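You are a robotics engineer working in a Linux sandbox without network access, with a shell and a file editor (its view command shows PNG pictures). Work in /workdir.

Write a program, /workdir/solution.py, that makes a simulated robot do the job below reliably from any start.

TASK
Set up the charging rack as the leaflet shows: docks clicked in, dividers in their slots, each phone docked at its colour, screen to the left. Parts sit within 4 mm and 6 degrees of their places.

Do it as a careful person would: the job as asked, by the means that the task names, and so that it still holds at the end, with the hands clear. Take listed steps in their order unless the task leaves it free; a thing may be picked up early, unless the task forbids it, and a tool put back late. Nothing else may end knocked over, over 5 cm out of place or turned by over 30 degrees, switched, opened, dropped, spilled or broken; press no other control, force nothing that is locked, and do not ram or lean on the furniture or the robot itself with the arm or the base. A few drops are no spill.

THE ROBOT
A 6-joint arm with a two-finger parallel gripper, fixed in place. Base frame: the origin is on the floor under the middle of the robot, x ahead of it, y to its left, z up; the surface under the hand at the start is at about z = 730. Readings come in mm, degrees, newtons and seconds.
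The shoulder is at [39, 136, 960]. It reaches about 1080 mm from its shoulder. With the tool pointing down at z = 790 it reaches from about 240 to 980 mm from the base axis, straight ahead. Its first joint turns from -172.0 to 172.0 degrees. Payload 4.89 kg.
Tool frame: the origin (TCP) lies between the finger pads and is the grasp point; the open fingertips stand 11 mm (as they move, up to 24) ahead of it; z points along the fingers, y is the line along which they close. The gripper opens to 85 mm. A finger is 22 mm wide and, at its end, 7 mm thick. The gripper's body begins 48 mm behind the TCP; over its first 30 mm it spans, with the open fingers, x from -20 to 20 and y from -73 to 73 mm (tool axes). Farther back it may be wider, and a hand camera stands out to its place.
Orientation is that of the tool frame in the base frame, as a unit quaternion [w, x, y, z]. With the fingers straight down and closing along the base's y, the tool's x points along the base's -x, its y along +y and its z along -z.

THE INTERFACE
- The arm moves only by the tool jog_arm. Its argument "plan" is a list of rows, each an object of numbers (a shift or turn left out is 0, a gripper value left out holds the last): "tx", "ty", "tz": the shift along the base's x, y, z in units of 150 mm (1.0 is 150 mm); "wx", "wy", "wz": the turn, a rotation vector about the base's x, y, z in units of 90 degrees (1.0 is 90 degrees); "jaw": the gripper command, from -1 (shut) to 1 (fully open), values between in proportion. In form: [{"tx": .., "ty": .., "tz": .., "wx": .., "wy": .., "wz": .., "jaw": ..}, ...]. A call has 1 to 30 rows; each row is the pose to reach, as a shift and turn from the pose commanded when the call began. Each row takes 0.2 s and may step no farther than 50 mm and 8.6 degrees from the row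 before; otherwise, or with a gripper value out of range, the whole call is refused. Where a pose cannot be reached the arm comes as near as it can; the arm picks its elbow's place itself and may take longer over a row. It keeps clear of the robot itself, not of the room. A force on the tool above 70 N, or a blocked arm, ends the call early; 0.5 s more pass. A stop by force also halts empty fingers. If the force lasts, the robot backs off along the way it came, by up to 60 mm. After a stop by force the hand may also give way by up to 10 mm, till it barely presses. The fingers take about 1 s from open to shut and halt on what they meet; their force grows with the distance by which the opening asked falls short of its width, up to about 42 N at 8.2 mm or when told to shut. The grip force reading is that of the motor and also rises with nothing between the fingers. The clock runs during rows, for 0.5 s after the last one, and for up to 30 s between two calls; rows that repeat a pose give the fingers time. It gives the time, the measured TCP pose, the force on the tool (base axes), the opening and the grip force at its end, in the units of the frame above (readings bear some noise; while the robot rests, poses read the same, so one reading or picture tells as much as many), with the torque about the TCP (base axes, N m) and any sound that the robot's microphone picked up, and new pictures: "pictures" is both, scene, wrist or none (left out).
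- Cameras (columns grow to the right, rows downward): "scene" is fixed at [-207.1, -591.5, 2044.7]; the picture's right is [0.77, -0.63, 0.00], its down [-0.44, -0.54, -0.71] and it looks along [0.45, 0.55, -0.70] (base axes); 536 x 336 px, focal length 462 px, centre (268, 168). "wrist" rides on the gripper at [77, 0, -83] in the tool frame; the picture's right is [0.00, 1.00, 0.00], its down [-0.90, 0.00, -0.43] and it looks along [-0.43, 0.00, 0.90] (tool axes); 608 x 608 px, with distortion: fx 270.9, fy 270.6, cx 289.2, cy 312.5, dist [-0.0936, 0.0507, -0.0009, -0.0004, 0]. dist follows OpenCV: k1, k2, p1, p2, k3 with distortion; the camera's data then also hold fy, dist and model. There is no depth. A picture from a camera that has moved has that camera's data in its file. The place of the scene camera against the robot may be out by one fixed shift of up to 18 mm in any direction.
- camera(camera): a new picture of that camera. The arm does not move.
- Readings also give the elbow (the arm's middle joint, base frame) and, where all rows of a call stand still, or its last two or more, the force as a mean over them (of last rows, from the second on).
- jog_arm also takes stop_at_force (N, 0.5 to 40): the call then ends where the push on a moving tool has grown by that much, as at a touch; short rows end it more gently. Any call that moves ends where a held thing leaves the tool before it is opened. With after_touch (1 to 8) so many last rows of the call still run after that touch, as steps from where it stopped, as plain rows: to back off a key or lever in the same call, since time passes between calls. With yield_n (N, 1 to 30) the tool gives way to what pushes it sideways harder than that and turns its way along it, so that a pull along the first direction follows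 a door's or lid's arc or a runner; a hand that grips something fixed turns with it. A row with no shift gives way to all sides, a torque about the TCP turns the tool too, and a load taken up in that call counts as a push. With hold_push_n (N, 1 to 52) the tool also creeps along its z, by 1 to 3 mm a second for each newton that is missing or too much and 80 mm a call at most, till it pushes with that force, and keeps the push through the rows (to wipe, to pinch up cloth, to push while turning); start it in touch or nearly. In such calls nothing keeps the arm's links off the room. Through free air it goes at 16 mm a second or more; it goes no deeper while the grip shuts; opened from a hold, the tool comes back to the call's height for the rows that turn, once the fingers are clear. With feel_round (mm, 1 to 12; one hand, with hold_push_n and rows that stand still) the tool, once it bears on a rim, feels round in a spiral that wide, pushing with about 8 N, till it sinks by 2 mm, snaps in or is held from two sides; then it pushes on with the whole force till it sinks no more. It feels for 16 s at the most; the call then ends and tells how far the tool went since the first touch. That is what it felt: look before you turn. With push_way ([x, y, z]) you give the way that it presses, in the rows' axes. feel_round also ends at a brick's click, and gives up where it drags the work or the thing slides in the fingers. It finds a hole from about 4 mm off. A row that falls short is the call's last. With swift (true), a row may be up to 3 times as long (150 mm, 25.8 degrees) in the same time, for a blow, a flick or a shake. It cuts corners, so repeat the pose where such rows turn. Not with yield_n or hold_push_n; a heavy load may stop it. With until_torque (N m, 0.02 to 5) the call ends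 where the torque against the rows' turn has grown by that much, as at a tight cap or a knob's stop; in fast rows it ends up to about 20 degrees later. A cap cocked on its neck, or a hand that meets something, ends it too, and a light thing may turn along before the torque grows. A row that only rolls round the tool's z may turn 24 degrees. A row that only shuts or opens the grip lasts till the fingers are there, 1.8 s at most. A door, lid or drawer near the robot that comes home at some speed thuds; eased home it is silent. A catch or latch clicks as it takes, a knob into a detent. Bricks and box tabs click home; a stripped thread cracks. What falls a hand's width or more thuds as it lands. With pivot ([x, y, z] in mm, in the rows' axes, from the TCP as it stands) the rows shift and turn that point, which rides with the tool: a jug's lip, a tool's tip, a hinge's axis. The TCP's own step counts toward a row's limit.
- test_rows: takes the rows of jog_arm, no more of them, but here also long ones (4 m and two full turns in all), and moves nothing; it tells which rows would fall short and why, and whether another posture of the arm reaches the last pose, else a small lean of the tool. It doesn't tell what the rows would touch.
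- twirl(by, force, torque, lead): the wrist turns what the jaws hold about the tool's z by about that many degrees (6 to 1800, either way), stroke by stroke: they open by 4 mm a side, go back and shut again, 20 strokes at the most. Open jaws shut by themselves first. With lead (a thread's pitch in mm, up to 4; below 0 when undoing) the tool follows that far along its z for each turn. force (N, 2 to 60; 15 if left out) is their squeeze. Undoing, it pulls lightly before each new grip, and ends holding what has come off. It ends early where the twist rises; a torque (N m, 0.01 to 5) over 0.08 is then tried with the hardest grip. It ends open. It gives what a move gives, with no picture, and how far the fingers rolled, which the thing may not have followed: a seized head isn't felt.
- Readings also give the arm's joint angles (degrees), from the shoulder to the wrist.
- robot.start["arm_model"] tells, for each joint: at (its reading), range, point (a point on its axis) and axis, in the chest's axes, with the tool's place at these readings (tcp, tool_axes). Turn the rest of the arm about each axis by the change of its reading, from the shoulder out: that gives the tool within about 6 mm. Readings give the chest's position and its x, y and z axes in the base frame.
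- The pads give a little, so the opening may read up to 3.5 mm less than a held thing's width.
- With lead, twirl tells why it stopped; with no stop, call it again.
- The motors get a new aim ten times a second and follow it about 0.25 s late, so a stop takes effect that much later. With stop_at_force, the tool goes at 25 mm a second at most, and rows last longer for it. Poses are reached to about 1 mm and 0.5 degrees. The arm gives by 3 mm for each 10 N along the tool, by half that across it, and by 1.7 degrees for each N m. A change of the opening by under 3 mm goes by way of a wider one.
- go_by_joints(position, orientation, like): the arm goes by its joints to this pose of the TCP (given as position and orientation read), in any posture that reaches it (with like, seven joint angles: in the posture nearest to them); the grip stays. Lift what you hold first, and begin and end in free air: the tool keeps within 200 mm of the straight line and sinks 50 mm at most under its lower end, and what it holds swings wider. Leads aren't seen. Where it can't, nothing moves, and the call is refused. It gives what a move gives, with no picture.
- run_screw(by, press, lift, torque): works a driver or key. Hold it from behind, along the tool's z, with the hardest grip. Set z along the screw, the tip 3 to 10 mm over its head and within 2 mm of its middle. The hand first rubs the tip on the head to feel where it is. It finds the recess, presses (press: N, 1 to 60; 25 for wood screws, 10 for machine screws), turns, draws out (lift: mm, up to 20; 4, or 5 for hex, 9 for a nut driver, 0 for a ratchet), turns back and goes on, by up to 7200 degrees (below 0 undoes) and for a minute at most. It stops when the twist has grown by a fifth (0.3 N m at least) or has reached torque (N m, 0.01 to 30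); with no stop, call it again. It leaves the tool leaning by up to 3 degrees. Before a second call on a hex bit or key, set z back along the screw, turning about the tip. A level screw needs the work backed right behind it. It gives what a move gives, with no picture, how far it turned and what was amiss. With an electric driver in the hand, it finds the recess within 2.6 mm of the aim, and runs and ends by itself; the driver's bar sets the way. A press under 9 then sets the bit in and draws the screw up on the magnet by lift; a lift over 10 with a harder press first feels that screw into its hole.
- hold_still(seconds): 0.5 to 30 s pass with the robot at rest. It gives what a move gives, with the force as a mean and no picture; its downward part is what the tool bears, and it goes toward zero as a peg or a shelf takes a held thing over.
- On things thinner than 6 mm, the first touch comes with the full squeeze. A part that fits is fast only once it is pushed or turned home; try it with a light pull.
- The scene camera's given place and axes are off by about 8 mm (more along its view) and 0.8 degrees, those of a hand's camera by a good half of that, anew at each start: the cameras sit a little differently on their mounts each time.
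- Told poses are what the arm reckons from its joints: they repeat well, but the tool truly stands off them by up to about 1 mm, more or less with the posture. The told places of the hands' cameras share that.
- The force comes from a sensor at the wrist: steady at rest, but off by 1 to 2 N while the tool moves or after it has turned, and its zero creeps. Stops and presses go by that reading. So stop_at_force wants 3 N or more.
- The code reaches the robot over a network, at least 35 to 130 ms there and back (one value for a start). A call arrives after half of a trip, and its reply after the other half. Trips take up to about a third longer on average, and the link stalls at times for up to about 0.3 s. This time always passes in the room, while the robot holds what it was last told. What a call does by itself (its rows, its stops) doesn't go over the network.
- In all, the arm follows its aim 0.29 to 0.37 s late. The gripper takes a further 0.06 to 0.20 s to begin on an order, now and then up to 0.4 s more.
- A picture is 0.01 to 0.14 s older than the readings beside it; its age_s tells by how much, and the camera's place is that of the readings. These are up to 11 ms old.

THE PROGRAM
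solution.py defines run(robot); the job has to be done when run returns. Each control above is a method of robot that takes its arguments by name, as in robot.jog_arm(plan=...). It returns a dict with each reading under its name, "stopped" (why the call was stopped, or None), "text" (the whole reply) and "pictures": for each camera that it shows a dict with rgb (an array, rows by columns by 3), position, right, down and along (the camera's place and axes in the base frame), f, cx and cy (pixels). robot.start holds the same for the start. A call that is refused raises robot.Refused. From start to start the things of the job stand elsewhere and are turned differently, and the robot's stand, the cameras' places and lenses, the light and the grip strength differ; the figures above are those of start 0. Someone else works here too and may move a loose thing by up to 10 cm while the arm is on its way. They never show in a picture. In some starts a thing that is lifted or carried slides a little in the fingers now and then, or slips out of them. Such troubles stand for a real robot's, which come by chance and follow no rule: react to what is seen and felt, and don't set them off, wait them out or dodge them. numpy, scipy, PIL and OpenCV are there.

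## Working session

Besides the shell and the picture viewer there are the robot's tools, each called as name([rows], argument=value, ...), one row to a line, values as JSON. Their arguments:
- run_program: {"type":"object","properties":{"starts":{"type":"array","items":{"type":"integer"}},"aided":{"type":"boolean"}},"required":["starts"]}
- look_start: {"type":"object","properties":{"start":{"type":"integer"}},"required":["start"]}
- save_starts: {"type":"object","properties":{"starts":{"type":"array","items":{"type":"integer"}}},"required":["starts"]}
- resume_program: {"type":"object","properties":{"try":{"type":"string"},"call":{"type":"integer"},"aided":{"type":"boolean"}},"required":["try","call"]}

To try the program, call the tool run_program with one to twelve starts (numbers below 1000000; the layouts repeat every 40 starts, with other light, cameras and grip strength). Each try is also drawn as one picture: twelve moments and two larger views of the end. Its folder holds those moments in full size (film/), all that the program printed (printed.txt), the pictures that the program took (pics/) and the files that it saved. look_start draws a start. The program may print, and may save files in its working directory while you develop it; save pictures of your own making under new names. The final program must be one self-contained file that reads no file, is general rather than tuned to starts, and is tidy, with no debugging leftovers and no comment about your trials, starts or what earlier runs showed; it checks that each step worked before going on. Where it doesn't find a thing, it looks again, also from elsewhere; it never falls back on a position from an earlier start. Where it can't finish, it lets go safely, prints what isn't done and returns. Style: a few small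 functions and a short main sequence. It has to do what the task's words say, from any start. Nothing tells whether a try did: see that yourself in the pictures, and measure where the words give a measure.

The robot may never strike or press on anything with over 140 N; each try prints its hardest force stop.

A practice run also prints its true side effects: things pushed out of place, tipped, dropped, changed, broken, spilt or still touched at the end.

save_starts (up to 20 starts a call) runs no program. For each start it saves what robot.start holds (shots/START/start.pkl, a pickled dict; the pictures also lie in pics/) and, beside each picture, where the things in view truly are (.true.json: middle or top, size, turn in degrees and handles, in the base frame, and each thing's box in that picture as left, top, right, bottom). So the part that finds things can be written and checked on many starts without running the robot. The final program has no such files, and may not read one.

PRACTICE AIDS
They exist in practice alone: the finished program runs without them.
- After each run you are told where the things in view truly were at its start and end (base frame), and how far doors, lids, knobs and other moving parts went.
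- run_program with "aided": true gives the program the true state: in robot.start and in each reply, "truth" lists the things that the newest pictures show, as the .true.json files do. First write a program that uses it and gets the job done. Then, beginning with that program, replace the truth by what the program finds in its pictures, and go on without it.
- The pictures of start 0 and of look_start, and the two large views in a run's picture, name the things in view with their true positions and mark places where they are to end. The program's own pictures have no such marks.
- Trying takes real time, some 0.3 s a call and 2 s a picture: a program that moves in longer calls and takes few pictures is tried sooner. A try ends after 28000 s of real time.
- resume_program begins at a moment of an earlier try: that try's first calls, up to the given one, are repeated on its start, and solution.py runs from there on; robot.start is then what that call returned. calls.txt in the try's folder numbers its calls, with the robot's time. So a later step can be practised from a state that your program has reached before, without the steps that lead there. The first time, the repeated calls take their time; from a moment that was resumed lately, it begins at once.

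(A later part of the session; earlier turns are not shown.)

View /workdir/tmp/ends.png

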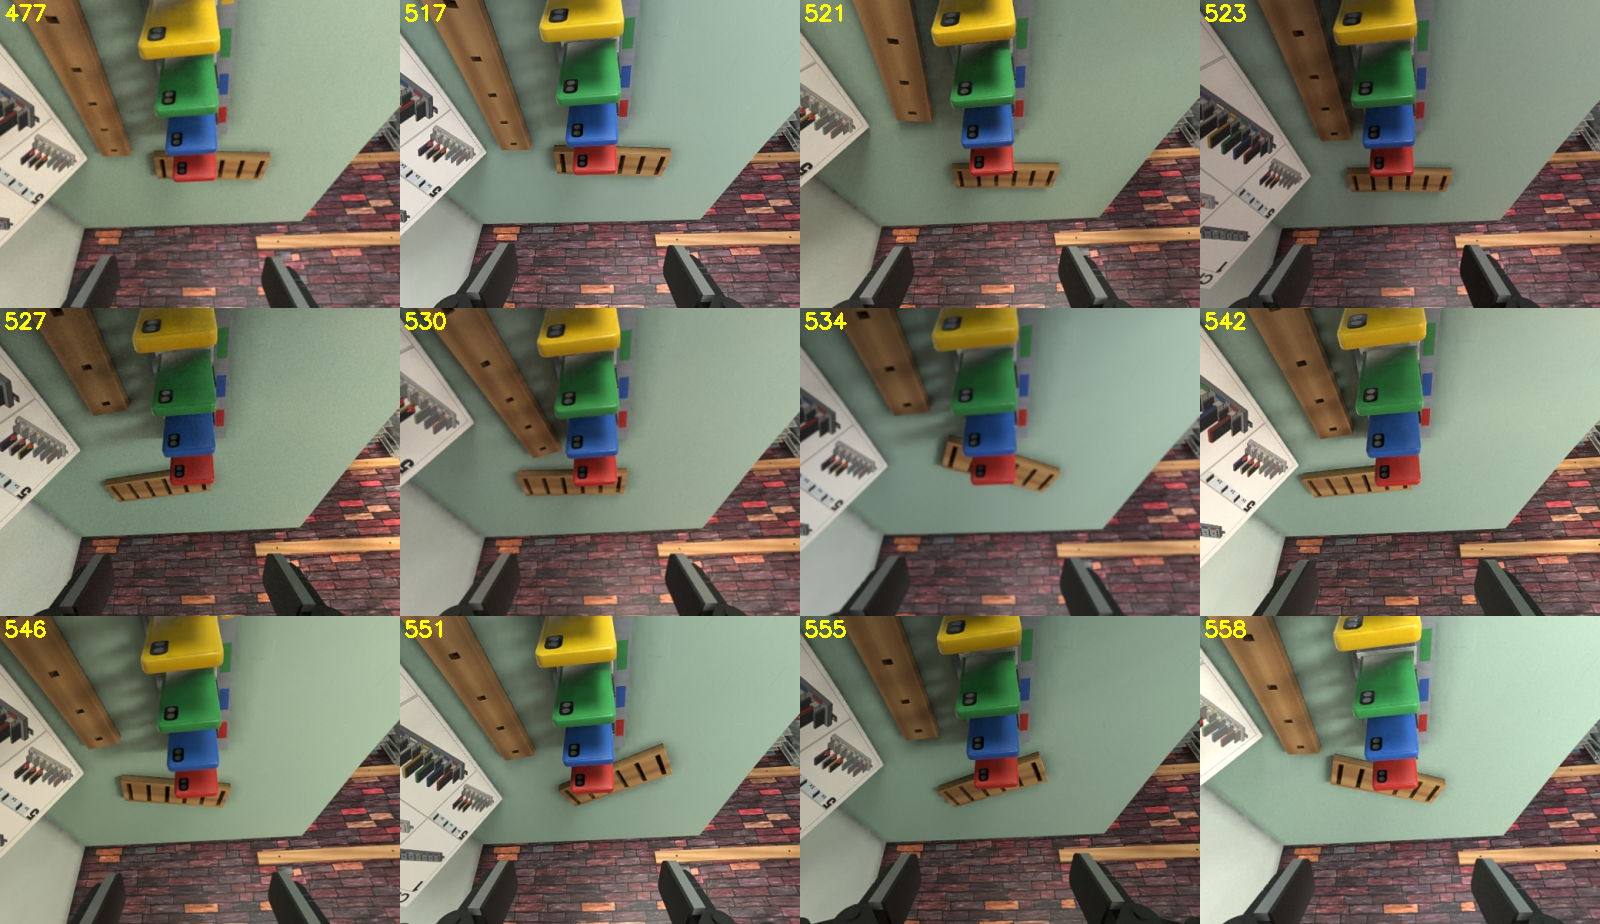

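View /workdir/tmp/m521.png

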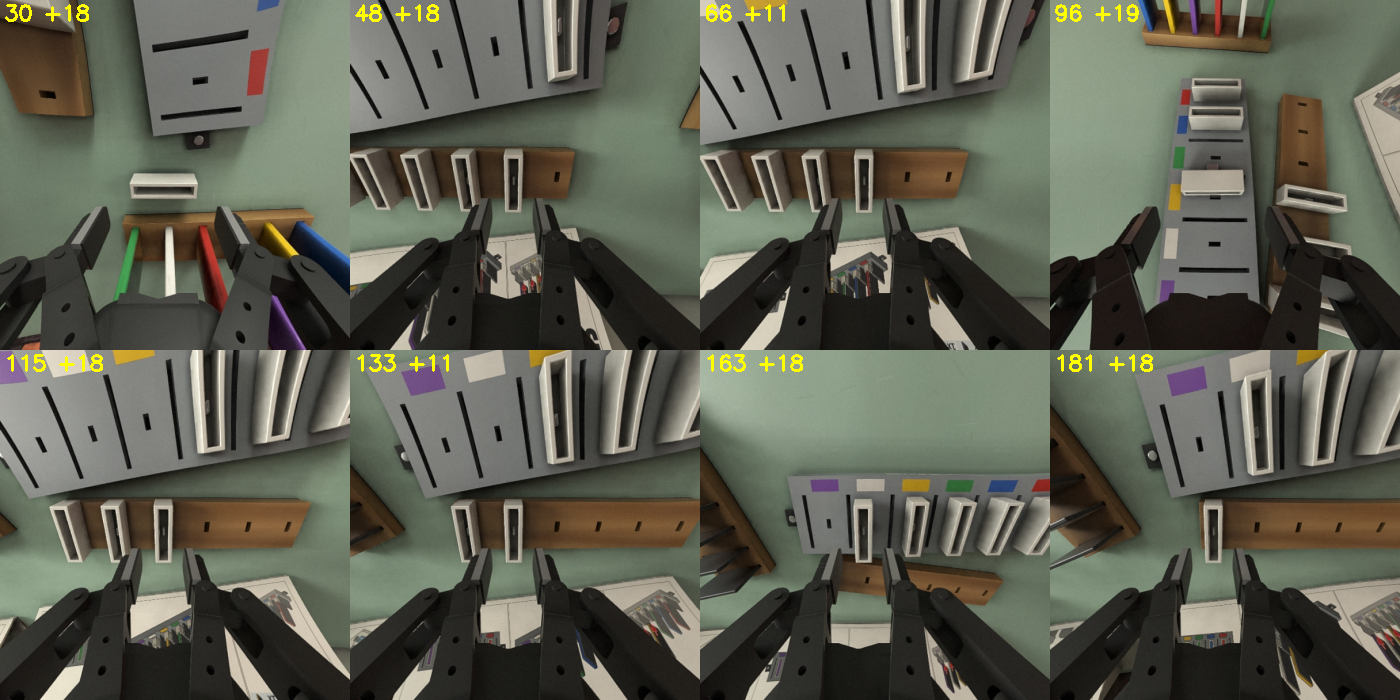

